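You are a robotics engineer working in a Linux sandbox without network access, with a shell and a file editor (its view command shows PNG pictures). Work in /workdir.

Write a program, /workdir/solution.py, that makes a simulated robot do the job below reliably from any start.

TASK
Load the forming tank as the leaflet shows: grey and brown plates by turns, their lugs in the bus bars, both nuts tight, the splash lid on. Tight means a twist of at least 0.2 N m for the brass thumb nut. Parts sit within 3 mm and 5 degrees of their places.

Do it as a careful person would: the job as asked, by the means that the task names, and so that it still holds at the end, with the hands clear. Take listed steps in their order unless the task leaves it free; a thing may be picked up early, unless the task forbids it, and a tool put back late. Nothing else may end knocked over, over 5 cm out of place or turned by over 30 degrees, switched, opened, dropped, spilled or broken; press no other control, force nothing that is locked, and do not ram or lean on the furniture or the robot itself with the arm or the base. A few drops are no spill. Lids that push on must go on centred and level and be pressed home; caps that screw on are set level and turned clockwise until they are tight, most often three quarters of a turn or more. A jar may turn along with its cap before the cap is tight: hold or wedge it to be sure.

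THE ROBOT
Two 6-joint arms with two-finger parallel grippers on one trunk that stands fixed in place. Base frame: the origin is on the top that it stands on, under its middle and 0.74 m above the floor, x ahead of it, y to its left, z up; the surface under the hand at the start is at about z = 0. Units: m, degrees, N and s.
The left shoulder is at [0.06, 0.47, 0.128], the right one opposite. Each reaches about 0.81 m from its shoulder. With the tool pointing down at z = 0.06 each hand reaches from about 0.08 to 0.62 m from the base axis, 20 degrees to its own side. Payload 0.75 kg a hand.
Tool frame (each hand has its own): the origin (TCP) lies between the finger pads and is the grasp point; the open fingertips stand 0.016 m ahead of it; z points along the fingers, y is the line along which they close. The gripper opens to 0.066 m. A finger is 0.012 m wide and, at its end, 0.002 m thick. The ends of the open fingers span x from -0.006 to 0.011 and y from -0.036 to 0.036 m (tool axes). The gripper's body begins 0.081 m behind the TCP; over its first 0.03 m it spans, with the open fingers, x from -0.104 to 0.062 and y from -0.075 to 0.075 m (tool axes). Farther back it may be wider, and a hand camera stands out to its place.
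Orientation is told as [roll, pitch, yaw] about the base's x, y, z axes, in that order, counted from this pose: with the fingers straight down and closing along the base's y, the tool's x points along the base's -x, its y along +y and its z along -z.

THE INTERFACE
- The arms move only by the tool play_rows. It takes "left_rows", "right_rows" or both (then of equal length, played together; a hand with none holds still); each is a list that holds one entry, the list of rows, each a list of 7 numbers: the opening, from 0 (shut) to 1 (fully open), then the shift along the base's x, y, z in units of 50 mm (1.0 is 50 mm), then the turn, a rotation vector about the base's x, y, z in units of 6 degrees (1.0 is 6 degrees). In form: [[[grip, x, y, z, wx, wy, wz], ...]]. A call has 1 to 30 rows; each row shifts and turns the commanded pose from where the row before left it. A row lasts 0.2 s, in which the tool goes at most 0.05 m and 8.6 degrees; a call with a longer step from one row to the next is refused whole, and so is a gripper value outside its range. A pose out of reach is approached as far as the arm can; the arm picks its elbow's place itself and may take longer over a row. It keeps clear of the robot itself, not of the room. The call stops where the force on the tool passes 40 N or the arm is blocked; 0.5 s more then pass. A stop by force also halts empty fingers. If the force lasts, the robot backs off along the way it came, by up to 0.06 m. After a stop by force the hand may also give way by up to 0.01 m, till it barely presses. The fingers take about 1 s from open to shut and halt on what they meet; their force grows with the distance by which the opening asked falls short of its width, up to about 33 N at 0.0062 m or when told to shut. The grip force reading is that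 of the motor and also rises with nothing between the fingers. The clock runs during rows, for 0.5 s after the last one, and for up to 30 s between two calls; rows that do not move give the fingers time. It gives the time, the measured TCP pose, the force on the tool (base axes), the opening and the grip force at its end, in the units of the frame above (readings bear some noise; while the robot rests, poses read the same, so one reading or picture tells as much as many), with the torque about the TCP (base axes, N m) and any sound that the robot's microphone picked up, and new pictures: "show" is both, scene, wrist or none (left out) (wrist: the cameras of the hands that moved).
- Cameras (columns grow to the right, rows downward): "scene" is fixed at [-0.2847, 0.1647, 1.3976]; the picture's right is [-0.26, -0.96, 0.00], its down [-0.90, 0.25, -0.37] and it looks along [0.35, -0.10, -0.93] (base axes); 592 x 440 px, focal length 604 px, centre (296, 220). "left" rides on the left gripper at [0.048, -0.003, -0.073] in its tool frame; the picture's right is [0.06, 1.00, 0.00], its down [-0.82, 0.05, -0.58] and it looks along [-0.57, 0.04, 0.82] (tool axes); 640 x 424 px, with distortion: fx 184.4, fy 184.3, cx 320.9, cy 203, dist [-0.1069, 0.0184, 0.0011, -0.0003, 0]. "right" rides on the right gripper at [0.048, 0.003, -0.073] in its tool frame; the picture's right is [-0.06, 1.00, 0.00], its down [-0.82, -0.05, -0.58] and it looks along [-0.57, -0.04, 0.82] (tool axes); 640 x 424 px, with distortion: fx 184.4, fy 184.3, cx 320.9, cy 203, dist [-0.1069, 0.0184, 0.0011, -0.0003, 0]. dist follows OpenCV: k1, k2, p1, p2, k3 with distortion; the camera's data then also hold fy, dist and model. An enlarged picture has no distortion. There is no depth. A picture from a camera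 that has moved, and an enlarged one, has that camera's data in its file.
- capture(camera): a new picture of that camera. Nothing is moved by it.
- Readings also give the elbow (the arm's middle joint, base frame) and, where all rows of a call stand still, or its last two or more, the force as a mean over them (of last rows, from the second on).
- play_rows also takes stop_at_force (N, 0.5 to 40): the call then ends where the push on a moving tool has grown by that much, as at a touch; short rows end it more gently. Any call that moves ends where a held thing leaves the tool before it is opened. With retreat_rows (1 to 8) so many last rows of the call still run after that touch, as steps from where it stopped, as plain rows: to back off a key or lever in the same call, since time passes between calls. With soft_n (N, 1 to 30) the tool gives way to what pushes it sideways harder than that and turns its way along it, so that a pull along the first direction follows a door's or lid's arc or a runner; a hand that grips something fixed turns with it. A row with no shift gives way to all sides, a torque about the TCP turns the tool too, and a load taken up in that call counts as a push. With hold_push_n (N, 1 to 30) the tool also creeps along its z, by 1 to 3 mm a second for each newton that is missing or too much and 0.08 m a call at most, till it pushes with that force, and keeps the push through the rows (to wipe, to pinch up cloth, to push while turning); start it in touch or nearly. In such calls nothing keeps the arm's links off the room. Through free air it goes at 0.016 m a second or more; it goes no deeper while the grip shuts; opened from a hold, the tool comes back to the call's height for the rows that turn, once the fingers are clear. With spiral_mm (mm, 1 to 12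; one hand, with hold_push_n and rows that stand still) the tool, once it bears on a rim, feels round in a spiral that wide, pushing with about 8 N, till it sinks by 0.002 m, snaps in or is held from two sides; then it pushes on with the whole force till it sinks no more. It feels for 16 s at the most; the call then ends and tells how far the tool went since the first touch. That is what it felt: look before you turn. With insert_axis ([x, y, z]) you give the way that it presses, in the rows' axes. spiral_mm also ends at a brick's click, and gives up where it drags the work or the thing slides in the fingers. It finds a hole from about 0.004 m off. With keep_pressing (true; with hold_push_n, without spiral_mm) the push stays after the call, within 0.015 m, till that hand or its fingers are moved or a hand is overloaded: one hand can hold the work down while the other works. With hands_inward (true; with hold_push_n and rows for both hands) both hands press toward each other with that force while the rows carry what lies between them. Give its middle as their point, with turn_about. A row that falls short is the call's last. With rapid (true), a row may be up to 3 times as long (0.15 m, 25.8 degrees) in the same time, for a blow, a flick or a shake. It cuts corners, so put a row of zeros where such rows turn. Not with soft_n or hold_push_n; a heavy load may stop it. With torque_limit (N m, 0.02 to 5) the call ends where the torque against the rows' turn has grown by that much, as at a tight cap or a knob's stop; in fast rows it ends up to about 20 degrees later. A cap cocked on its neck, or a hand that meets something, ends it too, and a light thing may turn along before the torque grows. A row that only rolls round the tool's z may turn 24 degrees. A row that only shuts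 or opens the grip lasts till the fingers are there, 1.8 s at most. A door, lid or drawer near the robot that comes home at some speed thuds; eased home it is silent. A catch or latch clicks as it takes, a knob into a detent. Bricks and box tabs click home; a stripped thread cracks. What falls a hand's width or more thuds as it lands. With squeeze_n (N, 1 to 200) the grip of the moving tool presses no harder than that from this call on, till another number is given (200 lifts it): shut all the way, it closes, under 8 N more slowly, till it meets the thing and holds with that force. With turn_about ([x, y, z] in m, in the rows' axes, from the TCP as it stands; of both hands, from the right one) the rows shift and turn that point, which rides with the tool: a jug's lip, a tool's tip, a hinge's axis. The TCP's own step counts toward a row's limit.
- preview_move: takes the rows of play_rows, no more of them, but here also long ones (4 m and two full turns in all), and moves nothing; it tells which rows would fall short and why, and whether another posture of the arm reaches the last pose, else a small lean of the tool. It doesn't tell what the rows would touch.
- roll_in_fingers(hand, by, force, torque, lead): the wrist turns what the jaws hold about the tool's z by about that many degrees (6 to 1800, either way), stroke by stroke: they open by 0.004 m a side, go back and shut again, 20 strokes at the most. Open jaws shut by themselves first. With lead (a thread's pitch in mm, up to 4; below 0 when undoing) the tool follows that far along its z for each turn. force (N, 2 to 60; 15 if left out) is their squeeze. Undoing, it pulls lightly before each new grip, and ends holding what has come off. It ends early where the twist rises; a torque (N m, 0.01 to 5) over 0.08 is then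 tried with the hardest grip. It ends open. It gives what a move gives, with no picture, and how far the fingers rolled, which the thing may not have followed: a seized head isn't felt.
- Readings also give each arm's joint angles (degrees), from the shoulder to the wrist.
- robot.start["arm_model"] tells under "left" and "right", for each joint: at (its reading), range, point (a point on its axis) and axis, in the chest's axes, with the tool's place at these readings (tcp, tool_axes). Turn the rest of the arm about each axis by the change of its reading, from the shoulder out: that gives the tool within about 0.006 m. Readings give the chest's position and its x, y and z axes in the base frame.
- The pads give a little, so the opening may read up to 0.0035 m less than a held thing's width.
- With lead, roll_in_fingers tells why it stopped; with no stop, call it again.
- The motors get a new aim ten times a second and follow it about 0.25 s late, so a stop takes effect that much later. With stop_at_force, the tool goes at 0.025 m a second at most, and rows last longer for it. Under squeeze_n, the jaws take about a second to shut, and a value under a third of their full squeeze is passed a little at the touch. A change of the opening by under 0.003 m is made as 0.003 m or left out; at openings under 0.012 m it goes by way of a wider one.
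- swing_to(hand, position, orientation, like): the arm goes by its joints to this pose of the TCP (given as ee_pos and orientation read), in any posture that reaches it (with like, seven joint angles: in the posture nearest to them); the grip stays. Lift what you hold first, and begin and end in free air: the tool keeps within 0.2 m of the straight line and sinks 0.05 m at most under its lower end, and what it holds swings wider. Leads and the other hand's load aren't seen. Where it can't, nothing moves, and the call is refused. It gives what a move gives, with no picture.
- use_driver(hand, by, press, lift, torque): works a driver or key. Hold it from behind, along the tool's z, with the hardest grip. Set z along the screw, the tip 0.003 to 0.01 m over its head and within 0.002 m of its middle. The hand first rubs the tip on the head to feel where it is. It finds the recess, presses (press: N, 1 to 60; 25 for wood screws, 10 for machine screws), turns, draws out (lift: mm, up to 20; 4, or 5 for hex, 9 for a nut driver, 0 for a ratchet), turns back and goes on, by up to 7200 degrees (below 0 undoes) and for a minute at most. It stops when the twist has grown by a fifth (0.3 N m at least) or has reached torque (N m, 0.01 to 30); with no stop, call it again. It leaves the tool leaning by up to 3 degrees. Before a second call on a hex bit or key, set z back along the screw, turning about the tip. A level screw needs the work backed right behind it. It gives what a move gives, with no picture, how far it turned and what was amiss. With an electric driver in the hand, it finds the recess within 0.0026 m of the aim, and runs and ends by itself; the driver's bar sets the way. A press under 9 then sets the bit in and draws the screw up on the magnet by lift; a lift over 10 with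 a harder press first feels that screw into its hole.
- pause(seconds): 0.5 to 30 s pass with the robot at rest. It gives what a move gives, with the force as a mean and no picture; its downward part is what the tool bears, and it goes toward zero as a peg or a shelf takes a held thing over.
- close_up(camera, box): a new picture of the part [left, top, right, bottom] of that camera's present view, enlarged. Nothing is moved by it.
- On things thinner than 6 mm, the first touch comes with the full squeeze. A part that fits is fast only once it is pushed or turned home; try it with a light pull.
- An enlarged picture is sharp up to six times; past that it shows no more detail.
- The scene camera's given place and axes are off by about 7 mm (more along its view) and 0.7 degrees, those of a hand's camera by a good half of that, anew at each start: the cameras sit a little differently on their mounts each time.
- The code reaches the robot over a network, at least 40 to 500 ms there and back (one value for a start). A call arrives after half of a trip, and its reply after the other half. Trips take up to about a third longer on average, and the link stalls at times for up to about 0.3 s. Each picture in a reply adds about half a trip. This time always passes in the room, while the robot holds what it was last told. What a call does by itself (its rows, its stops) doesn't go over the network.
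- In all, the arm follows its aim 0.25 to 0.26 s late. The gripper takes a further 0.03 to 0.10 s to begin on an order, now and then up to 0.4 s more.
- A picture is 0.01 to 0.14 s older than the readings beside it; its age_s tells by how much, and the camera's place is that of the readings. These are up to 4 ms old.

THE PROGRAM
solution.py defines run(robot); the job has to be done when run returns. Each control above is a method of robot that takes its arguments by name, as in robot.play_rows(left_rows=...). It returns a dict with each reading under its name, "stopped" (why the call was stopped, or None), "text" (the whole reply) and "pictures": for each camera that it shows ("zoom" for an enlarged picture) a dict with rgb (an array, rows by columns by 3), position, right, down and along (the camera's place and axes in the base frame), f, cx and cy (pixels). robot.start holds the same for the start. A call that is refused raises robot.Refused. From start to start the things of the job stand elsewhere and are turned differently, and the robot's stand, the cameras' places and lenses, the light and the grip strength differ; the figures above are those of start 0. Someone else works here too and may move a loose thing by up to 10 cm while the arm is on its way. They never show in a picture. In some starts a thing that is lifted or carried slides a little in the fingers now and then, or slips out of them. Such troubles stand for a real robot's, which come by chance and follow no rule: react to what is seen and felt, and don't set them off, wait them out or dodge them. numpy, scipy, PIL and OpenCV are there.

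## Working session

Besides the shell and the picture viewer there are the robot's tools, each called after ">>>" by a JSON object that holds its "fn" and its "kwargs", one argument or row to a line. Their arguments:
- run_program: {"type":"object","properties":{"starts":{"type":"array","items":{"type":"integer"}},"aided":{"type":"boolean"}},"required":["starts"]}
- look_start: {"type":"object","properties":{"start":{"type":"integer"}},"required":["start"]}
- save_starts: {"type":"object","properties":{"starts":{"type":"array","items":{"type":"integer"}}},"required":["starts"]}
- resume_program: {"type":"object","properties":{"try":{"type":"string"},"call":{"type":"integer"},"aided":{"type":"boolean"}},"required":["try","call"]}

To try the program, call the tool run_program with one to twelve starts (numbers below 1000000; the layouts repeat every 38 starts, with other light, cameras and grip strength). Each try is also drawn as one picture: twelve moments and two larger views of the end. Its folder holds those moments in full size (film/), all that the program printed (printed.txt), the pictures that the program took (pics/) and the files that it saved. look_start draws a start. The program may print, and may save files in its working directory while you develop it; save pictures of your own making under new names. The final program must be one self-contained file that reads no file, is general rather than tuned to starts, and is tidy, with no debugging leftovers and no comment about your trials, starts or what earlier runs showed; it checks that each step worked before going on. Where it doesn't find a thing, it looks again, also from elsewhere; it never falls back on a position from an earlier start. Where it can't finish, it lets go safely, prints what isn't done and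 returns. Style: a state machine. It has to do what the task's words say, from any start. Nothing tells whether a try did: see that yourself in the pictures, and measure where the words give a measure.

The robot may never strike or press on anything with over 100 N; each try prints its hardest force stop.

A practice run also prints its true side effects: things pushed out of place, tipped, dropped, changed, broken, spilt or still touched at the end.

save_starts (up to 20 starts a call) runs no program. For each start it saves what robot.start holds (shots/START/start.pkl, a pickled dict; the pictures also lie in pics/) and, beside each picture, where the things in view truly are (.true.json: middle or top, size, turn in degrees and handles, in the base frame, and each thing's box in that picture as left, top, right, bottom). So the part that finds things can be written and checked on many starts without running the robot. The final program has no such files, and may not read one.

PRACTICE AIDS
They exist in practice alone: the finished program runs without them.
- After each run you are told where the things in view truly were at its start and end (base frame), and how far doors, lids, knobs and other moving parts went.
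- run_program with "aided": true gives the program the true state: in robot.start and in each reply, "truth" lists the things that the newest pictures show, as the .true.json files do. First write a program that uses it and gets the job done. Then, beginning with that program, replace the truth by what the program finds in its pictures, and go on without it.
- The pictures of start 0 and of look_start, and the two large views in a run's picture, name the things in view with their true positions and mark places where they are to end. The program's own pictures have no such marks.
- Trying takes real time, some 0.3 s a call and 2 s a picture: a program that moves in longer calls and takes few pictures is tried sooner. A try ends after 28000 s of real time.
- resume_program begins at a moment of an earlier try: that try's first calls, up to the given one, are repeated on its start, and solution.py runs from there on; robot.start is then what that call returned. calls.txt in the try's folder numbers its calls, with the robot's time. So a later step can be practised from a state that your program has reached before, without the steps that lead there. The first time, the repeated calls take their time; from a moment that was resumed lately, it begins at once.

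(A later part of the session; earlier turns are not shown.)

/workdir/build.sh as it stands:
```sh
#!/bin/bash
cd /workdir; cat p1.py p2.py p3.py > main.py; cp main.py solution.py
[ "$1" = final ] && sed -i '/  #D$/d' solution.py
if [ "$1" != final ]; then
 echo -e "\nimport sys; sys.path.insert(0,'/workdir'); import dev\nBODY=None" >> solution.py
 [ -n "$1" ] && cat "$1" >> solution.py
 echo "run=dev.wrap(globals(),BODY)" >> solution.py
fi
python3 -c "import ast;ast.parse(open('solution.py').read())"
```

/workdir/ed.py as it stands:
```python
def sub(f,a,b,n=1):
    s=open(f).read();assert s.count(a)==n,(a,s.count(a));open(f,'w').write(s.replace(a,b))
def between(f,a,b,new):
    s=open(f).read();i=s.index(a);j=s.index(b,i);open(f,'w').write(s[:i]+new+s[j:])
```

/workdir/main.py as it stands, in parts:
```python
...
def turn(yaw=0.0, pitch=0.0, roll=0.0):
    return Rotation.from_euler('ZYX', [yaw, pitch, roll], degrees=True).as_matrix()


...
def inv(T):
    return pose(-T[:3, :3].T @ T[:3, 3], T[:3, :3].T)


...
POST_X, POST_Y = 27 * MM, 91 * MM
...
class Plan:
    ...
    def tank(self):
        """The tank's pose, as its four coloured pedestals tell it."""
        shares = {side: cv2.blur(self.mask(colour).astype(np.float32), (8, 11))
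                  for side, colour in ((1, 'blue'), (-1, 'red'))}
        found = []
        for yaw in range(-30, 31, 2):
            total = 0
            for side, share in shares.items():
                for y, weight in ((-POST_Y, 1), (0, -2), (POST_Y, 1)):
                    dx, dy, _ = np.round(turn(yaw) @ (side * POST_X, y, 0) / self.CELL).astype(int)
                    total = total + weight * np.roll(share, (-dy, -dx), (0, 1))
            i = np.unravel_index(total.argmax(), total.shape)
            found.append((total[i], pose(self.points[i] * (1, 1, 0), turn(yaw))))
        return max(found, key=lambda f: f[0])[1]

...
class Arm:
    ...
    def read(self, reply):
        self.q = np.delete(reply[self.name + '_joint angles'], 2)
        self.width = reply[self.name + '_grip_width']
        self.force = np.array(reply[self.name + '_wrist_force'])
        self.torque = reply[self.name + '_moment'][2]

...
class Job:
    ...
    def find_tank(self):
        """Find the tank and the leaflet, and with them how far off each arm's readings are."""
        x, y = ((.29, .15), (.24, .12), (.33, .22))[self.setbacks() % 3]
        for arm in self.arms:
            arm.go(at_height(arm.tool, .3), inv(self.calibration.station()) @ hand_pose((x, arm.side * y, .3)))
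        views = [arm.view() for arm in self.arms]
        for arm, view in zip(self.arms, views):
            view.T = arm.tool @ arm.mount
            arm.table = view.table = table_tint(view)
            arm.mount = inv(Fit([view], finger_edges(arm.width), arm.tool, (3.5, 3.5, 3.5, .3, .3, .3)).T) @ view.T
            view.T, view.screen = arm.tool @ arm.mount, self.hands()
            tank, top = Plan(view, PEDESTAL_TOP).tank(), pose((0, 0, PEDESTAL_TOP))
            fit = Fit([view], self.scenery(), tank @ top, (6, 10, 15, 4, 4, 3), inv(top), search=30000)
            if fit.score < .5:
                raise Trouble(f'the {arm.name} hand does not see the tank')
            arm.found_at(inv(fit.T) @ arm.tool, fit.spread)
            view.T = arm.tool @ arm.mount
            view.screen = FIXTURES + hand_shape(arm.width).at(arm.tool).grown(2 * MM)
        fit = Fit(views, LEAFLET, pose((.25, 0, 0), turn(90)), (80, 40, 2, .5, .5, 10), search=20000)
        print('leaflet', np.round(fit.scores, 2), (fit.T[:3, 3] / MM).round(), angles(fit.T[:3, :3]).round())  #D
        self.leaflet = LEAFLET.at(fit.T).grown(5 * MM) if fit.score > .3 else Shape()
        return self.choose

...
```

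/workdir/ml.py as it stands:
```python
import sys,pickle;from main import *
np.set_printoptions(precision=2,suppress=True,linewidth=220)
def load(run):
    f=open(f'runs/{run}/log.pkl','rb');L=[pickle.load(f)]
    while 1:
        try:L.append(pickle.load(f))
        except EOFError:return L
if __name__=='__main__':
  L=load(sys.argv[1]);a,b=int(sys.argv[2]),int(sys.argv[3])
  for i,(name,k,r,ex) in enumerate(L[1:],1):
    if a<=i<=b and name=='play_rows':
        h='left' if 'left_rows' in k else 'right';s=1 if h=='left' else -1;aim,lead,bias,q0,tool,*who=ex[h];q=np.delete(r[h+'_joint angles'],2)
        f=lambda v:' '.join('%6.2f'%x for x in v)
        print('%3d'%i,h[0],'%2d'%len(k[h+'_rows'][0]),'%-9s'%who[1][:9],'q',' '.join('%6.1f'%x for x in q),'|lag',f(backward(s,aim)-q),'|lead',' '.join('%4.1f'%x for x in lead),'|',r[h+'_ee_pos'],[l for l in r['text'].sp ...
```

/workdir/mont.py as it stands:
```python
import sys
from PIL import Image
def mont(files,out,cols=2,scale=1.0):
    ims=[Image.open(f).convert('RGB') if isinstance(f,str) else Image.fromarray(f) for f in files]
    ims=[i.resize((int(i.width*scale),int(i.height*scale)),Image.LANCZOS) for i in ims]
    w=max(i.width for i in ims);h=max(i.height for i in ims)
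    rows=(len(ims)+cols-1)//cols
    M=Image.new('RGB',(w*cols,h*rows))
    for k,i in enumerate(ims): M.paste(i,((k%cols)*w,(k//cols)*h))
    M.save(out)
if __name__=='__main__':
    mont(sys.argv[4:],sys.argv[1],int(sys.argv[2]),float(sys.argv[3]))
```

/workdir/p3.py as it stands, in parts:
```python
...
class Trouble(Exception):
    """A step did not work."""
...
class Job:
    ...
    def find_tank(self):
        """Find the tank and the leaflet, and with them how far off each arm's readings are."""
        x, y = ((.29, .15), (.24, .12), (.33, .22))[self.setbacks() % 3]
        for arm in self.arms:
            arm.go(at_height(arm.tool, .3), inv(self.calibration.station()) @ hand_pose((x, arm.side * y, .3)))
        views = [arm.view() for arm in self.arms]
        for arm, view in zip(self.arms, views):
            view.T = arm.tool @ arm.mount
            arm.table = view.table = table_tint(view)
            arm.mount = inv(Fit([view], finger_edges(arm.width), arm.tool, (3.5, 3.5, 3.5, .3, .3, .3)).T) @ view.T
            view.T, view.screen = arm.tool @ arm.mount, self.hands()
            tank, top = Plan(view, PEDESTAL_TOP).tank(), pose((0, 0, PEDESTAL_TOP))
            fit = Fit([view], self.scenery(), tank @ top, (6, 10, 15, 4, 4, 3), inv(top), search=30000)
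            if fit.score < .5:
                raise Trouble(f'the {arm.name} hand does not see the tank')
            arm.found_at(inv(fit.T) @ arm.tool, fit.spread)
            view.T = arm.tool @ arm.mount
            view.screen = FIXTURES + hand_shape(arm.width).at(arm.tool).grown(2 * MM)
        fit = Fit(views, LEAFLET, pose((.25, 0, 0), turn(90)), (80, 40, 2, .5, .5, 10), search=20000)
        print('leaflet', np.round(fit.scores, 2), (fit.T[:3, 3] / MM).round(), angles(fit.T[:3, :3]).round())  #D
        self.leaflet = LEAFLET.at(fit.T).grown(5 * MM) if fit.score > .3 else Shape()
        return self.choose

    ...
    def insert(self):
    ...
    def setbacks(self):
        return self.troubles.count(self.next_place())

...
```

```bash
cd /workdir; for r in runs/037_*; do echo == $r; grep -E "twist|nut \[" $r/log.txt | awk '{printf "%s | ", $0} END {print ""}' | sed 's/\[[0-9]* [0-9]*s\] //g' | cut -c1-1100; done
```

```text
== runs/037_start115
nut [0.92 0.79] [-0.1  0.3  7.7  0.2 -0.2 60. ] | nut [0.89 0.77] [-0.   0.1  4.7  0.2  0.   0. ] | nut [0.89 0.74] [-0.1  0.2  1.9  0.3  0.   0. ] | nut [0.86 0.78] [-0.1  0.2  0.2  0.3  0.   0. ] | twist 0.0237 0.24 141.7 | twist 0.0237 0.3 139.1 | twist 0.0237 0.35 136.0 | nut [0.82 0.8 ] [ 0.7 -0.2  8.   0.4  0.3 60. ] | nut [0.66 0.83] [ 0.6  0.1  5.1  0.2  0.7 -0. ] | nut [0.66 0.8 ] [ 0.7  0.1  2.2  0.1  0.8 -0. ] | nut [0.55 0.79] [ 0.9 -0.1  0.4  0.1  0.9  0. ] | twist 0.0244 0.17 -137.3 | twist 0.0244 0.07 -133.8 | twist 0.0241 0.07 -130.7 | twist 0.0233 -0.06 -127.4 | twist 0.0233 0.09 -125.2 | twist 0.0229 0.3 -123.0 | twist 0.0229 0.3 -120.3 | twist 0.0229 0.31 -117.4 | twist 0.0229 0.33 -114.9 | twist 0.0229 0.4 -112.2 | 
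== runs/037_start116
nut [0.88 0.83] [ 0.3  0.2  7.4  0.2  0.2 60. ] | nut [0.82 0.8 ] [0.3 0.  4.6 0.1 0.2 0. ] | nut [0.84 0.71] [0.4 0.2 1.7 0.2 0.3 0. ] | nut [0.83 0.84] [ 0.3  0.2 -0.1  0.2  0.2 -0. ] | twist 0.0231 0.14 137.0 | twist 0.0231 0.2 134.7 | twist 0.0231 0.26 131.8 | twist 0.0231 0.32 129.1 | twist 0.0231 0.29 126.1 | twist 0.0234 0.41 123.8 | nut [0.71 0.89] [-0.1  0.1  7.4  0.1 -0.1 60. ] | nut [0.59 0.88] [-0.1  0.1  4.5  0.4  0.5 -0. ] | nut [0.64 0.86] [-0.1  0.   1.7  0.2  0.5 -0. ] | nut [0.64 0.86] [ 0.  -0.1 -0.1 -0.1  0.5  0. ] | twist 0.0239 0.08 -142.9 | twist 0.0239 0.09 -140.1 | twist 0.0239 0.07 -136.9 | twist 0.0239 0.17 -134.2 | twist 0.0239 0.15 -131.5 | twist 0.0239 0.22 -129.0 | twist 0.0239 0.24 -125.9 | twist 0.0239 0.34 -123.4 | twist 0.0239 0.41 -120.6 | 
== runs/037_start118
nut [0.83 0.76] [ 0.7 -0.   7.5  0.4  0.2 60. ] | nut [0.82 0.66] [ 0.6 -0.1  4.8  0.3  0.6  0. ] | nut [0.75 0.77] [ 0.6 -0.1  2.   0.3  0.5  0. ] | nut [0.76 0.78] [ 0.5 -0.   0.1  0.4  0.6 -0. ] | twist 0.0233 0.1 139.8 | twist 0.0231 0.19 137.3 | twist 0.0231 0.25 134.5 | twist 0.0231 0.28 131.9 | twist 0.0231 0.32 129.2 | twist 0.0233 0.34 126.4 | twist 0.0233 0.43 123.8 | nut [0.72 0.87] [ 0.1 -0.2  7.6  0.1 -0.  60. ] | nut [0.64 0.89] [-0.  -0.1  4.8  0.3  0.3 -0. ] | nut [0.65 0.87] [-0.2 -0.1  2.   0.3  0.5 -0. ] | nut [0.66 0.85] [ 0.  -0.1 -0.   0.4  0.5 -0. ] | twist 0.0237 -0.06 -136.5 | twist 0.0233 0.03 -133.9 | twist 0.0233 0.15 -131.5 | twist 0.0231 0.21 -128.9 | twist 0.0231 0.24 -126.0 | twist 0.0231 0.29 -123.5 | twist 0.0231 0.35 -120.8 | 
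== runs/037_start119
nut [0.91 0.82] [-0.2  0.3  7.5 -0.  -0.1 60. ] | nut [0.85 0.79] [-0.2  0.4  4.7  0.4 -0.2 -0. ] | nut [0.81 0.77] [-0.2  0.3  1.9  0.2 -0.1 -0. ] | nut [0.82 0.85] [-0.2  0.3 -0.1  0.3 -0.  -0. ] | twist 0.0248 0.26 136.2 | twist 0.0248 0.27 133.3 | twist 0.025 0.29 130.3 | twist 0.0248 0.17 126.2 | twist 0.0243 0.22 123.8 | twist 0.0242 0.22 120.3 | twist 0.0237 0.03 116.6 | twist 0.0234 0.07 113.7 | twist 0.0232 0.11 111.4 | twist 0.023 0.22 108.8 | twist 0.023 0.26 105.9 | twist 0.023 0.33 103.1 | twist 0.023 0.3 100.3 | twist 0.0229 -0.09 96.6 | twist 0.0227 0.42 95.0 | nut [0.75 0.84] [ 0.  -0.3  8.1  0.4 -0.1 60. ] | nut [0.62 0.9 ] [-0.1 -0.2  5.2  0.4  0.1  0. ] | nut [0.77 0.85] [-0.2 -0.1  2.5  0.4 -0.   0. ] | nut [0.7  0.84] [-0.  -0.1  0.6  0.4  0.3  0. ] | twist 0.0237 0.03 -139.4 | twist 0.0234 0.06 -136.6 | twist 0.023 0.17 -134.4 | twist 0.023 0.14 -131.8 | twist 0.023 0.28 -128.9 | twist 0.023 0.3 -125.9 | twist 0.023 0.27 -123.4 | twist 0.023 0.34 -120.8 | twist 0.023 0.4 -118.0 | 
== runs/037_start124
nut [0.89 0.73] [-0.2  0.5  7.8  0.4 -0.4 60. ] | nut [0.88 0.77] [-0.   0.5  4.8  0.3 -0.   0. ] | nut [0.86 0.76] [0.1 0.3 2.  0.3 0.  0. ] | nut [0.85 0.8 ] [0.  0.3 0.2 0.5 0.  0. ] | twist 0.0248 0.17 140.2 | twist 0.0248 0.16 137.2 | twist 0.0244 0.07 133.7 | twist 0.0244 0.03 130.7 | twist 0.0241 0.02 127.2 | twist 0.0237 -0.05 123.9 | twist 0.0233 0.0 121.4 | twist 0.0229 0.17 119.4 | twist 0.0229 0.34 116.8 | twist 0.0229 0.38 114.6 | nut [0.73 0.78] [ 0.2  0.2  7.8  0.1 -0.5 60. ] | nut [0.74 0.81] [ 0.1  0.3  5.   0.3 -0.2  0. ] | nut [0.76 0.8 ] [ 0.   0.3  2.1  0.3 -0.3  0. ] | nut [0.75 0.82] [-0.   0.3  0.3  0.2 -0.1  0. ] | twist 0.0241 0.27 -140.7 | twist 0.0241 0.31 -138.0 | twist 0.0241 0.4 -135.1 | 
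== runs/037_start127
nut [0.91 0.73] [-0.2  0.4  7.7  0.2 -0.6 60. ] | nut [0.9  0.76] [-0.3  0.2  4.8  0.1  0.  -0. ] | nut [0.88 0.77] [-0.3  0.3  1.9  0.1 -0.1 -0. ] | nut [0.86 0.81] [-0.3  0.2  0.2  0.1 -0.1 -0. ] | twist 0.0232 0.16 136.9 | twist 0.0232 0.23 134.5 | twist 0.0232 0.26 131.5 | twist 0.0232 0.34 129.0 | twist 0.0232 0.39 126.1 | nut [0.77 0.84] [ 0.5 -0.3  7.8  0.3 -0.  60. ] | nut [0.84 0.9 ] [ 0.2 -0.1  5.   0.   0.1  0. ] | nut [0.75 0.85] [ 0.4 -0.1  2.2  0.2  0.6  0. ] | nut [0.74 0.85] [ 0.4 -0.   0.3  0.3  0.6 -0. ] | twist 0.025 0.25 -137.5 | twist 0.0248 0.22 -134.3 | twist 0.0246 0.15 -130.8 | twist 0.0244 0.11 -127.7 | twist 0.0238 -0.08 -123.5 | twist 0.0234 0.05 -120.9 | twist 0.0232 0.09 -118.7 | twist 0.0232 0.24 -116.3 | twist 0.0232 0.29 -113.8 | twist 0.0232 0.36 -111.2 | 
== runs/037_start130
nut [0.85 0.75] [ 0.7 -0.1  7.4  0.4  0.2 60. ] | nut [0.78 0.78] [ 0.4 -0.   4.6  0.1  0.5  0. ] | nut [0.77 0.82] [ 0.6 -0.1  1.9  0.   0.5 -0. ] | nut [0.73 0.79] [ 0.7 -0.  -0.3  0.2  0.7 -0. ] | twist 0.0246 0.03 133.9 | twist 0.0244 0.02 130.9 | twist 0.0239 0.01 127.5 | twist 0.0235 -0.03 124.9 | twist 0.0234 0.09 122.3 | twist 0.0232 0.19 119.8 | twist 0.0232 0.28 117.2 | twist 0.0232 0.28 114.3 | twist 0.0234 0.37 111.4 | nut [0.72 0.92] [ 0.3 -0.2  7.5  0.5  0.  60. ] | nut [0.62 0.88] [ 0.3  0.   4.6  0.3  0.3 -0. ] | nut [0.66 0.76] [ 0.3  0.2  2.   0.2 -0.   0. ] | nut [0.71 0.8 ] [ 0.3  0.1  0.1  0.5 -0.   0. ] | twist 0.0234 0.0 -140.1 | twist 0.0232 0.14 -137.4 | twist 0.0232 0.16 -135.2 | twist 0.0232 0.22 -132.2 | twist 0.0232 0.29 -129.5 | twist 0.0232 0.37 -126.8 | 
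== runs/037_start132
nut [0.89 0.83] [-0.2  0.4  7.6 -0.2 -0.2 60. ] | nut [0.87 0.8 ] [-0.1  0.4  4.8  0.3  0.   0. ] | nut [0.84 0.75] [0.1 0.4 1.9 0.2 0.1 0. ] | nut [0.82 0.8 ] [0.1 0.3 0.1 0.1 0.3 0. ] | twist 0.0239 0.09 138.9 | twist 0.0238 0.09 136.0 | twist 0.0232 0.04 132.9 | twist 0.023 0.16 130.4 | twist 0.023 0.19 127.5 | twist 0.023 0.28 125.3 | twist 0.023 0.3 122.2 | twist 0.023 0.4 119.9 | nut [0.77 0.9 ] [-0.4 -0.1  7.8  0.1 -0.1 60. ] | nut [0.75 0.9 ] [-0.4 -0.1  4.9  0.3 -0.1 -0. ] | nut [0.77 0.88] [-0.3 -0.   2.2  0.2 -0.1  0. ] | nut [0.75 0.88] [-0.3  0.   0.3  0.3 -0.   0. ] | twist 0.0247 0.29 -137.2 | twist 0.0247 0.32 -134.5 | twist 0.0248 0.37 -131.5 | 
== runs/037_start134
nut [0.89 0.8 ] [ 0.2 -0.   7.5  0.2 -0.1 60. ] | nut [0.87 0.66] [ 0.3 -0.   4.7  0.3  0.3  0. ] | nut [0.85 0.76] [ 0.2 -0.1  2.   0.4  0.3  0. ] | nut [0.86 0.81] [ 0.1  0.1 -0.2  0.3  0.3  0. ] | twist 0.0233 0.07 138.9 | twist 0.0229 0.12 136.4 | twist 0.0229 0.24 134.3 | twist 0.0229 0.28 131.2 | twist 0.0229 0.28 128.4 | twist 0.0229 0.33 125.9 | twist 0.0233 0.46 123.3 | nut [0.81 0.89] [ 0.  -0.2  7.6  0.2 -0.1 60. ] | nut [0.65 0.85] [-0.2 -0.2  4.5  0.5 -0.4 -0. ] | nut [0.69 0.81] [-0.2 -0.3  1.6  0.2 -0.4 -0. ] | nut [0.79 0.8 ] [-0.1 -0.3 -0.1  0.5 -0.4 -0. ] | twist 0.0244 0.25 -142.9 | twist 0.0244 0.39 -140.3 | 
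== runs/037_start137
nut [0.92 0.85] [-0.5  0.3  7.7 -0.1 -0.4 60. ] | nut [0.91 0.81] [-0.5  0.3  4.9  0.  -0.2  0. ] | nut [0.88 0.82] [-0.4  0.3  2.1  0.1 -0.2  0. ] | nut [0.86 0.84] [-0.5  0.2  0.3  0.  -0.4 -0. ] | twist 0.0232 0.07 136.7 | twist 0.0232 0.13 134.0 | twist 0.0232 0.21 131.7 | twist 0.0232 0.31 129.0 | twist 0.0236 0.3 126.1 | twist 0.0239 0.21 122.8 | twist 0.0239 0.19 119.6 | twist 0.0239 0.2 116.6 | twist 0.0236 0.18 113.2 | twist 0.0229 0.04 109.6 | twist 0.0226 0.13 107.0 | twist 0.022 0.16 104.2 | twist 0.0217 0.12 101.0 | twist 0.0214 0.14 98.2 | twist 0.0214 0.16 95.4 | twist 0.0205 0.23 92.6 | twist 0.0205 0.42 91.0 | nut [0.75 0.86] [ 0.5 -0.5  7.6  0.4 -0.1 60. ] | nut [0.75 0.88] [ 0.2 -0.5  4.8  0.2  0.2 -0. ] | nut [0.76 0.86] [ 0.2 -0.4  2.1  0.2  0.7  0. ] | nut [0.73 0.83] [ 0.2 -0.3  0.2  0.3  0.7 -0. ] | twist 0.0248 0.12 -136.2 | twist 0.0248 0.08 -133.1 | twist 0.0242 0.01 -129.6 | twist 0.0236 0.04 -126.5 | twist 0.0232 0.11 -124.2 | twist 0.0232 0.23 -121.8 | twist 0.0232 0.25 -119.1 | twist 0.0232 0.31 -116.4 | twist 0.0232 0.38 -113.5 | 
== runs/037_start148
nut [0.85 0.79] [-0.5  0.8  7.5  0.  -0.5 60. ] | nut [0.78 0.7 ] [-0.5  0.4  4.9  0.6 -0.2  0. ] | nut [0.81 0.71] [-0.2  0.5  1.9  0.2 -0.   0. ] | nut [0.84 0.81] [-0.3  0.4  0.   0.4 -0.  -0. ] | twist 0.0248 0.22 138.7 | twist 0.0248 0.25 136.1 | twist 0.0249 0.26 132.8 | twist 0.0249 0.22 130.0 | twist 0.0248 0.23 126.6 | twist 0.0246 0.14 123.0 | twist 0.0243 0.06 120.0 | twist 0.0238 -0.04 116.3 | twist 0.0232 0.05 113.4 | twist 0.0232 0.16 111.3 | twist 0.0231 0.33 109.1 | twist 0.0231 0.42 106.6 | nut [0.67 0.86] [-0.  -0.1  7.9  0.4 -0.  60. ] | nut [0.51 0.84] [-0.2  0.   4.9  0.2  0.  -0. ] | nut [0.48 0.81] [ 0.1 -0.1  2.1  0.3  0.1 -0. ] | nut [0.48 0.82] [-0.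  -0.   0.1  0.3  0.3  0. ] | twist 0.0246 0.14 -139.4 | twist 0.0243 0.1 -135.9 | twist 0.0237 -0.01 -132.1 | twist 0.0232 0.11 -129.7 | twist 0.0231 0.14 -127.1 | twist 0.0231 0.35 -125.1 | 
== runs/037_start150
nut [0.9  0.67] [ 0.1  0.5  7.9  0.1 -0.4 60. ] | nut [0.85 0.71] [-0.1  0.4  5.   0.3  0.   0. ] | nut [0.82 0.65] [-0.1  0.4  2.1  0.4 -0.   0. ] | nut [0.85 0.73] [-0.1  0.3  0.4  0.3  0.  -0. ] | twist 0.0232 0.25 136.4 | twist 0.0232 0.26 133.7 | twist 0.0232 0.35 131.0 | nut [0.75 0.82] [ 0.4 -0.4  7.6  0.3 -0.4 60. ] | nut [0.76 0.86] [ 0.4 -0.3  4.7  0.4  0.2 -0. ] | nut [0.66 0.86] [ 0.5 -0.3  2.1  0.3  0.5  0. ] | nut [0.64 0.81] [ 0.4 -0.3  0.1  0.4  0.5 -0. ] | twist 0.0249 0.26 -136.6 | twist 0.0251 0.27 -133.8 | twist 0.0251 0.22 -130.6 | twist 0.0251 0.18 -127.5 | twist 0.0249 0.16 -124.0 | twist 0.0249 0.14 -121.0 | twist 0.0241 -0.01 -117.1 | twist 0.0238 0.1 -114.8 | twist 0.0234 0.09 -111.6 | twist 0.0234 0.12 -109.1 | twist 0.0232 0.18 -106.5 | twist 0.0234 0.21 -103.7 | twist 0.0234 0.26 -100.9 | twist 0.0236 0.22 -97.6 | twist 0.0236 0.26 -94.8 | twist 0.0236 0.21 -91.6 | twist 0.0234 0.38 -89.3 | 
```

```bash
cd /workdir; head -30 runs/037_start130/log.txt; head -12 runs/037_start130/fits.txt | cut -c1-220; echo; grep -n -B12 -A14 "missed by" runs/037_start132/log.txt
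```

```text
[4 5s] Trouble: the left hand does not see the tank
[8 14s] leaflet [0.88 0.76] [297.  70.   0.] [86. -0. -0.]
[16 37s] grey 1.14
[16 37s] grey -0.88
[16 37s] grey 1.3
[16 37s] grey -0.82
[16 37s] grey 0.74
[16 37s] count 0.71 0.96
[16 37s] count 0.74 1.0
[16 37s] count 0.68 1.0
[16 37s] count 0.67 0.98
[16 37s] count 0.67 0.95
[24 48s] brown -0.84
[24 48s] brown 0.93
[24 48s] brown -0.85
[24 48s] brown 1.07
[24 48s] count 0.74 0.99
[24 48s] count 0.79 0.97
[24 48s] count 0.85 1.0
[24 48s] count 0.81 0.96
[24 48s] MOVE left grey plate -> grey plate in slot 3 40.8 [  0. -28.   0.] 0 10
[31 79s] grip 0.0018 [ 0.5  0.4 -0.9  0.2  0.   0.5] [1.1 0.7 6.6]
[32 81s] Trouble: the grey plate has slipped from the fingers
[40 92s]   landing 0.81 1.0 [ -6. 226.   6.] [ 0. -0. -1.]
[40 92s]   landing 0.76 0.98 [ -6. 226.   7.] [-0.  1. -2.]
[40 92s]   landing 0.75 0.95 [ -5. 227.   7.] [ 0. -1. -1.]
[40 92s]   landing 0.7 0.52 [ -3. 229.  32.] [  0.  -1. -52.]
[40 92s] grey -1.01
[40 92s] MOVE left grey plate -> grey plate in slot 3 12.8 [  0. -28.   0.] 0 10
[46 120s] grip 0.002 [ 0.1  0.4 -0.8  0.1 -0.  -0.3] [-0.6  2.9  5.4]
4 find_tank<run [3] [0.93] [103] x [ 4.59 -2.72 -3.36  0.19  0.03 -0.01] sig [3.5 3.5 3.5 0.3 0.3 0.3] left [0.18 0.18 0.56 0.24 0.27 0.23] 0.3s
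4 find_tank<run [3] [0.29] [733] x [  6.83  21.17 -19.96  -0.06 -12.24   9.45] sig [ 6. 10. 15.  4.  4.  3.] left [0.38 0.49 0.67 0.29 0.51 0.15] 5.9s
8 find_tank<run [7] [0.84] [101] x [-0.03 -0.07  0.04  0.19  0.02  0.  ] sig [3.5 3.5 3.5 0.3 0.3 0.3] left [0.19 0.19 0.6  0.24 0.28 0.23] 1.3s
8 find_tank<run [7] [0.57] [701] x [  7.45  -5.36 -13.57   4.99  -5.83   2.37] sig [ 6. 10. 15.  4.  4.  3.] left [0.44 0.37 0.62 0.16 0.37 0.09] 21.0s
8 find_tank<run [8] [0.94] [94] x [ 0.87  0.35  0.63  0.04  0.02 -0.01] sig [3.5 3.5 3.5 0.3 0.3 0.3] left [0.21 0.19 0.63 0.24 0.28 0.24] 0.5s
8 find_tank<run [8] [0.64] [892] x [ 1.93  1.32 -2.82 -0.71  0.43 -0.42] sig [ 6. 10. 15.  4.  4.  3.] left [0.34 0.33 0.45 0.12 0.33 0.07] 19.3s
8 find_tank<run [7, 8] [0.88 0.76] [82, 76] x [ 69.97 -47.15   0.4   -0.03  -0.43  -3.93] sig [80.  40.   2.   0.5  0.5 10. ] left [0.89 1.58 0.71 0.49 0.32 0.68] 8.4s
12 look<count_plates [12] [0.55] [270] x [ 4.76  1.33  0.29 -0.03  0.1   0.1 ] sig [7.8  4.19 3.69 0.73 0.85 0.73] left [2.   0.9  1.87 0.32 0.56 0.2 ] 2.4s
13 look<count_plates [13] [0.6] [114] x [ 0.54 -1.07 -0.87 -0.25 -0.13  0.2 ] sig [3.1  2.24 3.02 0.6  0.69 0.59] left [1.35 0.89 1.6  0.31 0.4  0.11] 0.7s
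15 look<count_plates [15] [0.59] [311] x [ 0.76  0.96  1.48  0.31 -0.17 -0.42] sig [2.04 1.9  2.54 0.55 0.61 0.52] left [1.13 0.87 1.04 0.24 0.36 0.14] 1.4s
15 <genexpr><spot [15] [0.73] [58] x [-0.45 -0.61 -0.3   0.01  0.01 -0.16] sig [6.  4.  3.  0.7 0.7 2.5] left [2.77 1.04 2.5  0.68 0.64 1.01] 0.3s
16 look<count_plates [16] [0.79] [88] x [ 0.82 -0.74  0.92  0.17 -0.14 -0.26] sig [1.89 1.78 2.38 0.52 0.56 0.49] left [1.2  0.96 1.33 0.3  0.39 0.13] 0.4s

134-[353 672s] grip 0.0158 [-0.2  0.6 -0.4 -0.   0.  -0.1] [-1.9  3.1  5.7]
135-[357 677s] lifted 0.84 [-1.8 -0.1 -1.2  0.   0.   0.1]
136-[361 687s] miss [-0.5 -3.9 -2.6 -0.7  0.2 -0.2]
137-[370 699s] miss [ 0.1  0.6  3.6  0.1 -0.2 -0.1]
138-[374 705s] miss [-0.6 -0.2 -1.7  0.1 -0.   0.1]
139-[375 709s] lower 119 [ 0.8 -0.2  0.8 -0.1  0.1 -0.2] [ 0.2 -0.7 -1.2]
140-[377 709s] entered [  0.7  -0.9 -12.   -0.4   0.1   0.1] -11.3
141-[382 717s] CHECK [0.79 0.74] [ 0.4 -0.4 -0.3  0.1 -0.3 -0. ]
142-[382 717s] MOVE right brass nut -> nut on the blue bar 16.2 [ 60. -25.  -0.] 300 44
143-[385 727s] confirm [0.95 0.95 0.96 0.95 0.96] [1. 1. 1. 1. 1.] [ 2.3 -0.5 -0.3  0.   0.  -0. ]
144-[387 730s] confirm [0.97 0.97 0.97 0.96 0.97] [1. 1. 1. 1. 1.] [-0.4 -0.3 -0.3 -0.  -0.  -0. ]
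145-[390 737s] grip 0.0 [-1.5 -0.3  0.3 -0.2  0.3  0. ] [ 0.4 -0.5  2.5]
146:[390 737s] Trouble: the brass nut was missed by the fingers
147-[394 746s] MOVE right brass nut -> nut on the blue bar 17.9 [ 60. -25.  -0.] 210 44
148-[396 752s] confirm [0.93 0.93 0.92 0.94 0.92] [1. 1. 1. 1. 1.] [ 0.2 -0.  -1.   0.   0.  -0. ]
149-[398 755s] confirm [0.97 0.97 0.96 0.97 0.96] [1. 1. 1. 1. 1.] [ 1.1 -1.  -0.6  0.   0.  -0. ]
150-[402 763s] grip 0.0248 [ 0.6 -0.1 -0.5  0.1 -0.2 -0. ] [-0.9 -1.3  0.5]
151-[405 767s] lifted 0.96 [ 0.6 -0.2 -1.6  0.  -0.3  0. ]
152-[408 773s] miss [-2.6 -1.5 12.6  0.6 -0.3 -0.6]
153-[417 785s] miss [ 0.6  0.2  2.6 -0.  -0.2  0. ]
154-[418 789s] lower 119 [-0.9  0.5  8.   0.7 -0.4  0.3] [ 4.5 11.7  6.3]
155-[420 789s] entered [-0.3  0.1 -3.   0.2 -0.   0.2] -2.9
156-[425 797s] CHECK [0.76 0.89] [-0.4  0.   0.5  0.1 -0.2  0.1]
157-[429 809s] nut [0.89 0.83] [-0.2  0.4  7.6 -0.2 -0.2 60. ]
158-[432 820s] stroke True 0.0238 0.01 -139.5
159-[439 836s] stroke True 0.0236 0.01 -139.1
160-[446 854s] stroke True 0.0238 0.01 -139.0
```

```bash
cd /workdir; python3 mont.py v/a.png 2 1.3 runs/037_start130/fits/0003.jpg runs/037_start130/fits/0007.jpg; for r in runs/037_* runs/027_*; do echo $r $(grep "find_tank" $r/fits.txt | grep "6. 10. 15" | sed 's/.*\] \[\(0\.[0-9]*\)\] \[[0-9]*\] x \(\[[^]]*\]\).*/\1 \2/'); done
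```

```text
runs/037_start115 0.62 [-1.53 -5.16 2.41 -1.43 2.73 0.49] 0.62 [-1.18 0.84 4.19 2.69 -1.09 0.98]
runs/037_start116 0.63 [-0.87 -7.9 -2.43 -0.25 0.26 0.68] 0.68 [-0.34 10.48 -4.06 -0.76 -2.73 0.31]
runs/037_start118 0.64 [-1.09 -1.82 4.4 -1.82 2.49 0.68] 0.67 [ 0.72 13.71 -14.74 -5.19 -0.75 -0.28]
runs/037_start119 0.63 [ 1.34 -12.72 -8.48 1.33 0.39 -0.42] 0.66 [-0.49 0.97 4.4 2.11 0.9 1.25]
runs/037_start124 0.65 [-1.69 -3.03 -0.73 -0.52 0.17 -1.04] 0.67 [ -3.02 15.69 -11.38 -2.01 -1.54 2.08]
runs/037_start127 0.61 [-1.51 -0.56 6.64 -2.05 3.28 0.16] 0.69 [-0.72 -6.35 17.31 4.24 3.34 0.34]
runs/037_start130 0.29 [ 6.83 21.17 -19.96 -0.06 -12.24 9.45] 0.57 [ 7.45 -5.36 -13.57 4.99 -5.83 2.37] 0.64 [ 1.93 1.32 -2.82 -0.71 0.43 -0.42]
runs/037_start132 0.64 [-1.81 -0.94 0.87 -1. 0.75 0.06] 0.7 [ -0.64 15.22 -10.72 -2.61 -0.69 -0.18]
runs/037_start134 0.59 [-0.89 -3.68 4.08 -1.71 -1.38 -0.24] 0.63 [-0.9 2.14 3.04 2.2 -0.3 0.99]
runs/037_start137 0.66 [ 0.2 -11.36 -5.01 0.79 -1.9 0.54] 0.68 [ 0.76 6.66 -1.17 0.49 0.37 1.52]
runs/037_start148 0.55 [ 2.26 -15.26 -9.48 1.61 -1.23 -1.11] 0.6 [ 1.29 0.64 -1.43 0.37 1.56 -0.82]
runs/037_start150 0.66 [ 0.09 0.11 -1.34 0.02 -0.4 0.3 ] 0.64 [ 0.48 6.55 1.7 0.77 -0.08 -0.58]
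runs/027_start39 0.61 [-1.12 -4.65 2.5 -1.47 2.52 0.27] 0.67 [ 0.02 0.02 5.41 2.91 -1.33 1.26]
runs/027_start43 0.59 [ 1.17 -11.81 -9.03 1.44 0.44 -0.15] 0.69 [-0.53 0.51 4.98 2.34 0.49 0.74]
runs/027_start44 0.66 [-1.45 -9.92 -4.45 0.58 1.02 1.71] 0.63 [ 0.06 2.29 3.37 1.84 -0.69 -0.51]
runs/027_start47 0.63 [ 1.02 -12.3 -7.53 1.8 0.9 1.13] 0.69 [-0.94 3.37 4.76 1.77 0.6 -0.15]
runs/027_start48 0.68 [-2.95 -1.13 -1.24 -0.09 0.28 -1.13] 0.66 [ -1.93 18.71 -13.61 -1.97 -2.53 1.98]
runs/027_start51 0.6 [ 0.13 -0.4 5.31 -2.16 2.72 -0.35] 0.7 [-1.34 -6.1 15.87 3.89 2.68 0.48]
runs/027_start53 0.66 [-1.98 -5.29 1.22 -1.77 -1.34 0.43] 0.66 [-1.52 1.39 2.87 1.07 0.49 0.59]
runs/027_start54 0.28 [ 8.66 26.7 -0.26 0.07 -9.1 6.87] 0.64 [ 7.4 -6.35 -14.41 5.35 -5.96 2.63] 0.63 [ 2.54 0.04 -2.05 -0.4 0.39 -0.53]
runs/027_start56 0.61 [-0.62 -1.29 1.56 -1.24 0.41 -0.17] 0.72 [ -1.55 14.95 -12.22 -2.78 -0.73 0.04]
runs/027_start59 0.59 [ 0.06 -0.62 -0.17 -1.35 -0.32 0.48] 0.66 [ 1.46 9.7 -2.87 -0.47 -2.62 0.11]
runs/027_start60 0.67 [-0.46 -3.85 1.26 -1.57 -1.58 -0.22] 0.67 [-0.9 9.84 -1.82 0.27 -1.4 0.39]
runs/027_start62 0.63 [ 2.1 -9.15 -6.9 2.44 -0.36 1.52] 0.67 [ 2.4 16.08 -10.34 -2.23 -1.04 0.35]
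```

View /workdir/v/a.png

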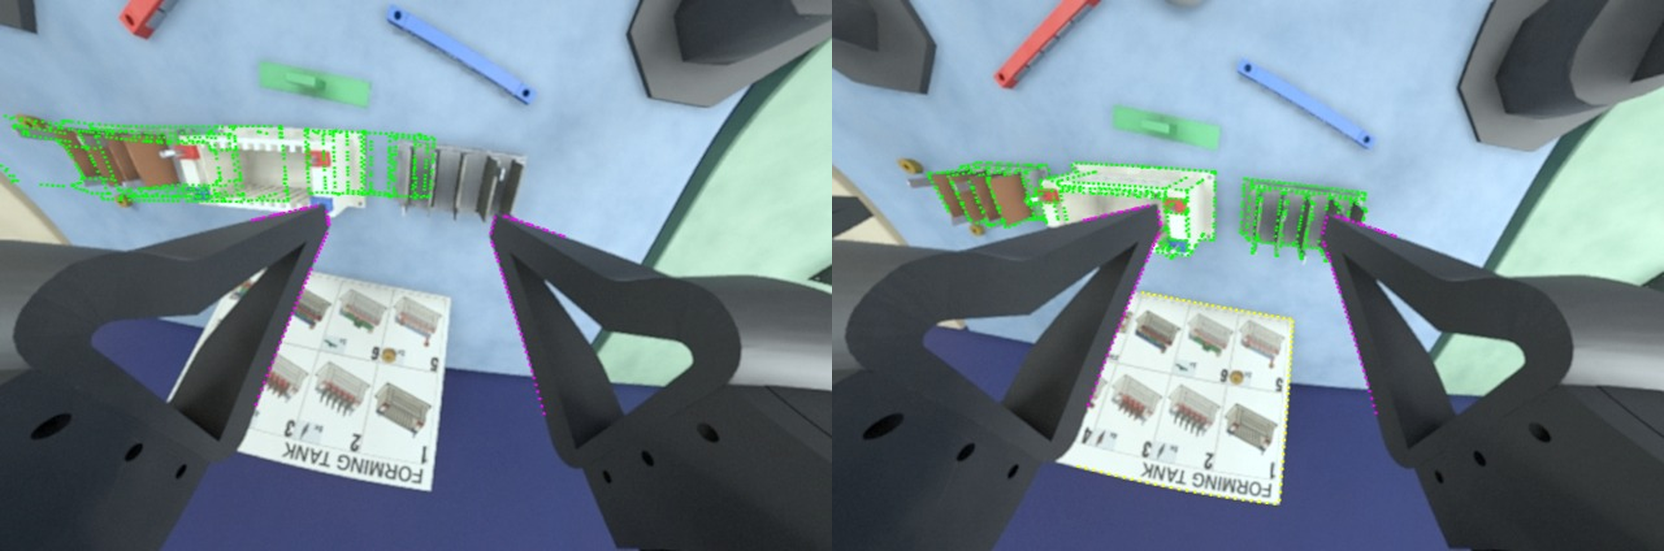

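```bash
cd /workdir; cat rpl.py; cat > /tmp/e.py <<'EOF'
import sys; sys.path.insert(0,'/workdir')
from ed import *
sub('p2.py', """        for yaw in range(-30, 31, 2):
            total = 0
            for side, share in shares.items():
                for y, weight in ((-POST_Y, 1), (0, -2), (POST_Y, 1)):
                    dx, dy, _ = np.round(turn(yaw) @ (side * POST_X, y, 0) / self.CELL).astype(int)
""", """        for yaw, scale in product(range(-30, 31, 2), (.8, .9, 1, 1.1, 1.2)):
            total = 0
            for side, share in shares.items():
                for y, weight in ((-POST_Y, 1), (0, -2), (POST_Y, 1)):
                    dx, dy, _ = np.round(turn(yaw) @ (side * POST_X, scale * y, 0) / self.CELL).astype(int)
""", 1)
sub('p3.py', """            if fit.score < .5:
                raise Trouble(f'the {arm.name} hand does not see the tank')""", """            if fit.score < .47:
                raise Trouble(f'the {arm.name} hand does not see the tank')""", 1)
EOF
python3 /tmp/e.py; ./build.sh
cat > ft0.py <<'EOF'
import sys,time,numpy as np,dev,glob
G={};exec(open('main.py').read(),G);G['print']=lambda *a,**k:None
Fit=G['Fit'];init=Fit.__init__
def fi(s,v,sh,A,sig,*a,**k):
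    t=time.time();init(s,v,sh,A,sig,*a,**k)
    if sig[2]==15: print('  %.2f'%s.score,(s.x/G['UNIT']).round(1),'%.1fs'%(time.time()-t),end='')
Fit.__init__=fi
for r in sys.argv[1:]:
    R=dev.Rec(None,r+'/log.pkl');job=G['Job'](R);print(r[5:],end='')
    try: job.find_tank()
    except BaseException as e: print(' !',e,end='')
    print(flush=True)
EOF
python3 ft0.py runs/037_start130 runs/027_start54 runs/037_start148 runs/037_start127 runs/037_start118
```

```text
import sys,dev,os
G={'__name__':'sol'};exec(compile(open('main.py').read(),'main.py','exec'),G)
body=None
if len(sys.argv)>2: exec(open(sys.argv[2]).read(),G);body=G['BODY']
os.makedirs('rp',exist_ok=True);dev.wrap(G,body,'rp')(None,f'runs/{sys.argv[1]}/log.pkl')
037_start130  0.57 [  5.9 -26.6 -25.7   5.7  -4.8   0.3] 4.9s  0.68 [ 0.9  1.4 -1.9 -0.5  1.2 -0.3] 4.4s
027_start54  0.61 [  6.4 -25.4 -26.4   6.1  -5.2   0.6] 4.3s  0.66 [ 0.2  2.1 -1.9 -0.3  1.  -0.3] 4.2s
037_start148  0.56 [  2.3 -13.3  -9.5   1.7  -1.2  -1.1] 4.7s  0.59 [ 1.3  0.6 -1.4  0.4  1.6 -0.8] 4.9s
037_start127  0.61 [-1.5 -0.6  6.6 -2.1  3.3  0.2] 3.3s  0.69 [-0.7 -6.4 17.3  4.2  3.3  0.3] 3.6s
037_start118  0.64 [-1.1 -1.8  4.4 -1.8  2.5  0.7] 4.0s  0.67 [  0.8  11.7 -14.7  -5.2  -0.8  -0.3] 4.1s
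```

```bash
cd /workdir; cat > ft1.py <<'EOF'
import sys,time,numpy as np,dev,glob,cv2
cv2.setNumThreads(1)
src=open('main.py').read().replace('(6, 10, 15, 4, 4, 3), inv(top), search=30000',sys.argv[1])
G={};exec(src,G);G['print']=lambda *a,**k:None
Fit=G['Fit'];init=Fit.__init__
class Done(Exception): pass
def fi(s,v,sh,A,sig,*a,**k):
    if sig[0]==80: raise Done
    t=time.time();init(s,v,sh,A,sig,*a,**k)
    if sig[2]>=15: print('  %.2f'%s.score,(s.x/G['UNIT']).round(0),'%.0fs'%(time.time()-t),end='')
Fit.__init__=fi
rng=np.random.default_rng(1);bad=0
for r in sorted(glob.glob('runs/037_*'))*2:
    R=dev.Rec(None,r+'/log.pkl');job=G['Job'](R);print(r[5:],end='')
    job.calibration.x[3:]=rng.normal(size=12)*np.tile([1,1,1,2.5,2,2],2)
    try: job.find_tank()
    except Done: pass
    except BaseException as e: print(' !',e,end='');bad+=1
    print(flush=True)
print('bad',bad)
EOF
export OMP_NUM_THREADS=1 OPENBLAS_NUM_THREADS=1
python3 ft1.py '(6, 10, 15, 4, 4, 3), inv(top), search=30000' > /tmp/a.txt & python3 ft1.py '(7, 15, 18, 4.5, 4.5, 3), inv(top), search=40000' > /tmp/b.txt; wait; cat /tmp/a.txt /tmp/b.txt
```

```text
037_start115  0.63 [  5. -21. -20.   3.   2.   2.] 4s  0.62 [ 0.  1. -3.  2.  0. -1.] 4s
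037_start116  0.63 [ 0. -2.  6. -2.  1.  0.] 4s  0.67 [ 0.  9. -7. -3. -2. -1.] 4s
037_start118  0.65 [-2.  8. 19. -3.  1.  0.] 4s  0.67 [-1.  7.  3. -2.  3. -1.] 4s
037_start119  0.63 [-4.  4. 13. -2. -2. -1.] 3s  0.66 [-4. -5. 14.  3.  0.  1.] 4s
037_start124  0.64 [ -4.  -9. -14.   3.   0.  -2.] 3s  0.67 [-1. 11. -4.  0. -3.  1.] 4s
037_start127  0.61 [-1. -1.  5. -1.  1. -0.] 3s  0.69 [ 1. -7. 19.  3.  5.  0.] 3s
037_start130  0.57 [  8. -27. -29.   5.  -3.   2.] 4s  0.68 [ 1.  3.  2.  2. -0.  0.] 3s
037_start132  0.64 [-0. -3. -2. -0.  1.  0.] 3s  0.70 [ -0.  19. -18.  -5.   0.   1.] 5s
037_start134  0.59 [-7. 17. 23. -4. -2. -1.] 4s  0.63 [ 1.  4. -7.  3.  0.  0.] 4s
037_start137  0.66 [-0. -3.  3. -0. -2.  0.] 4s  0.68 [-2. -3. 10.  3. -0.  1.] 4s
037_start148  0.56 [-3.  1. 13.  2.  1.  1.] 3s  0.60 [-0.  2. -1.  0.  0. -0.] 3s
037_start150  0.66 [ 0. -4. -5.  1. -2.  1.] 4s  0.49 [ -1. -15.  20.   1.   2.  -0.] 4s
037_start115  0.63 [-1.  0.  9. -2.  3. -1.] 3s  0.62 [-5. -3. 17.  4. -4.  2.] 3s
037_start116  0.63 [-1. -0.  7. -0.  0. -1.] 3s  0.68 [  1.  12. -12.  -3.   2.  -1.] 3s
037_start118  0.64 [-1. -1.  7. -2.  3. -0.] 4s  0.67 [  1.  15. -22.  -8.  -2.  -0.] 3s
037_start119  0.63 [ 1.  0.  7. -2.  6. -1.] 3s  0.66 [-4. -5. 18.  4. -0.  1.] 3s
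037_start124  0.64 [-0. -1. 10.  1. -3. -0.] 3s  0.67 [-0.  3.  4.  2.  2. -0.] 3s
037_start127  0.61 [-1. 16. 27. -7.  5. -1.] 3s  0.68 [ -2. -10.  22.   4.   2.   1.] 3s
037_start130  0.57 [  7. -21. -19.   5.  -5.   2.] 3s  0.68 [-3.  1.  6.  1. -2.  0.] 2s
037_start132  0.64 [-1.  1.  8. -3.  1. -1.] 3s  0.70 [-1.  5.  4.  1. -1. -0.] 3s
037_start134  0.59 [  3. -19. -15.   3.  -3.  -0.] 3s  0.63 [-1.  2.  2.  3.  0.  1.] 2s
037_start137  0.65 [-0. -5.  0. -0. -4. -1.] 2s  0.68 [-3. -7. 17.  5. -1.  3.] 4s
037_start148  0.55 [-0. -7. -2.  2. -1.  1.] 4s  0.59 [ -3. -10.  22.   8.   5.   2.] 4s
037_start150  0.66 [-2.  1. 10. -1.  1.  0.] 4s  0.64 [-1.  2.  6.  2.  1.  0.] 4s
bad 0
037_start115  0.63 [  5. -21. -20.   3.   2.   2.] 5s  0.62 [ 0.  1. -3.  2.  0. -1.] 4s
037_start116  0.63 [ 0. -2.  6. -2.  1.  0.] 4s  0.67 [ 0.  9. -7. -3. -2. -1.] 4s
037_start118  0.64 [-2.  8. 19. -3.  1.  0.] 4s  0.67 [-1.  7.  3. -2.  3. -1.] 4s
037_start119  0.63 [-4.  4. 13. -2. -2. -1.] 4s  0.66 [-4. -5. 14.  3.  0.  1.] 4s
037_start124  0.64 [ -4.  -9. -14.   3.   0.  -2.] 5s  0.67 [-1. 11. -4.  0. -3.  1.] 4s
037_start127  0.61 [-1. -1.  5. -1.  1.  0.] 4s  0.69 [ 1. -7. 19.  3.  5.  0.] 4s
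037_start130  0.57 [  8. -27. -29.   5.  -3.   2.] 4s  0.68 [ 1.  3.  2.  2. -0.  0.] 4s
037_start132  0.64 [-0. -3. -2. -0.  1.  0.] 4s  0.70 [ -0.  19. -18.  -5.   0.   1.] 5s
037_start134  0.58 [-7. 17. 23. -4. -2. -1.] 5s  0.63 [ 1.  4. -7.  3.  0.  0.] 5s
037_start137  0.66 [-0. -3.  3. -0. -2.  0.] 5s  0.68 [-2. -3. 10.  3. -0.  1.] 5s
037_start148  0.56 [-3.  1. 13.  2.  1.  1.] 6s  0.60 [-0.  2. -1.  0.  0. -0.] 4s
037_start150  0.66 [ 0. -4. -5.  1. -2.  1.] 4s  0.49 [ -1. -15.  20.   1.   2.  -0.] 5s
037_start115  0.63 [-1.  0.  9. -2.  4. -1.] 5s  0.62 [-5. -3. 17.  4. -4.  2.] 5s
037_start116  0.64 [-1. -0.  7. -0.  0. -1.] 4s  0.67 [  0.  10. -12.  -3.   2.  -1.] 3s
037_start118  0.64 [-1. -1.  7. -2.  3. -0.] 3s  0.67 [  1.  15. -23.  -8.  -2.  -0.] 3s
037_start119  0.63 [ 1.  0.  7. -2.  6. -1.] 3s  0.66 [-4. -5. 18.  4. -0.  1.] 3s
037_start124  0.64 [-0. -1. 10.  1. -3. -0.] 4s  0.67 [-0.  4.  4.  2.  2. -0.] 4s
037_start127  0.61 [-1. 16. 27. -7.  5. -1.] 3s  0.68 [ -1. -10.  22.   4.   2.   1.] 4s
037_start130  0.57 [  7. -21. -19.   5.  -5.   2.] 4s  0.68 [-3.  1.  6.  1. -2.  0.] 4s
037_start132  0.64 [-1.  1.  8. -3.  1. -1.] 4s  0.70 [-1.  5.  4.  1. -1. -0.] 4s
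037_start134  0.59 [  3. -19. -15.   3.  -3.  -0.] 4s  0.63 [-1.  2.  2.  3.  0.  1.] 4s
037_start137  0.65 [-0. -5.  0. -0. -4. -1.] 4s  0.68 [-3. -7. 17.  5. -1.  3.] 4s
037_start148  0.55 [-0. -7. -2.  2. -1.  1.] 4s  0.59 [ -4. -10.  22.   8.   5.   2.] 5s
037_start150  0.66 [-2.  1. 10. -1.  1.  0.] 5s  0.64 [-1.  2.  6.  2.  1.  0.] 5s
bad 0
```

```bash
cd /workdir; cat > /tmp/e.py <<'EOF'
import sys; sys.path.insert(0,'/workdir')
from ed import *
sub('p3.py', "(6, 10, 15, 4, 4, 3), inv(top), search=30000", "(7, 14, 17, 4.5, 4.5, 3), inv(top), search=40000", 1)
sub('p3.py', "if fit.score < .47:", "if fit.score < .52 - .02 * self.setbacks():", 1)
EOF
python3 /tmp/e.py; cat sl2.py; timeout 550 python3 sl2.py 2>&1 | tail -50
```

```text
import sys,glob,numpy as np
from ml import load
for pat in sys.argv[1:]:
  for d in sorted(glob.glob(f'runs/{pat}_*')):
    if 'left the tool' not in open(d+'/printed.txt').read(): continue
    L=load(d[5:])
    for i,(name,k,r,ex) in enumerate(L[1:],1):
        if r.get('stopped') and 'left the tool' in r['stopped']:
            h='left' if 'left_rows' in k else 'right';p=np.array(r[h+'_ee_pos'])
            prev=next(x[2] for x in L[i-1:0:-1] if x[0]=='play_rows');w=prev[h+'_grip_width']
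            key='plate' if w<.004 else 'nut' if w>.02 else ''
            print(d[5:],i,key,p)
            seen=set()
            for j in range(i,min(i+14,len(L))):
                for t in L[j][2].get('truth') or []:
                    if key in t['name'] and np.linalg.norm(np.array(t['centre'][:2])-p[:2])<(.015 if key=='plate' else .2):
                        s=str((t['name'],t['centre'],t['yaw'],t.get('tilt')))
                        if s not in seen: print('   ',j,s);seen.add(s)
```

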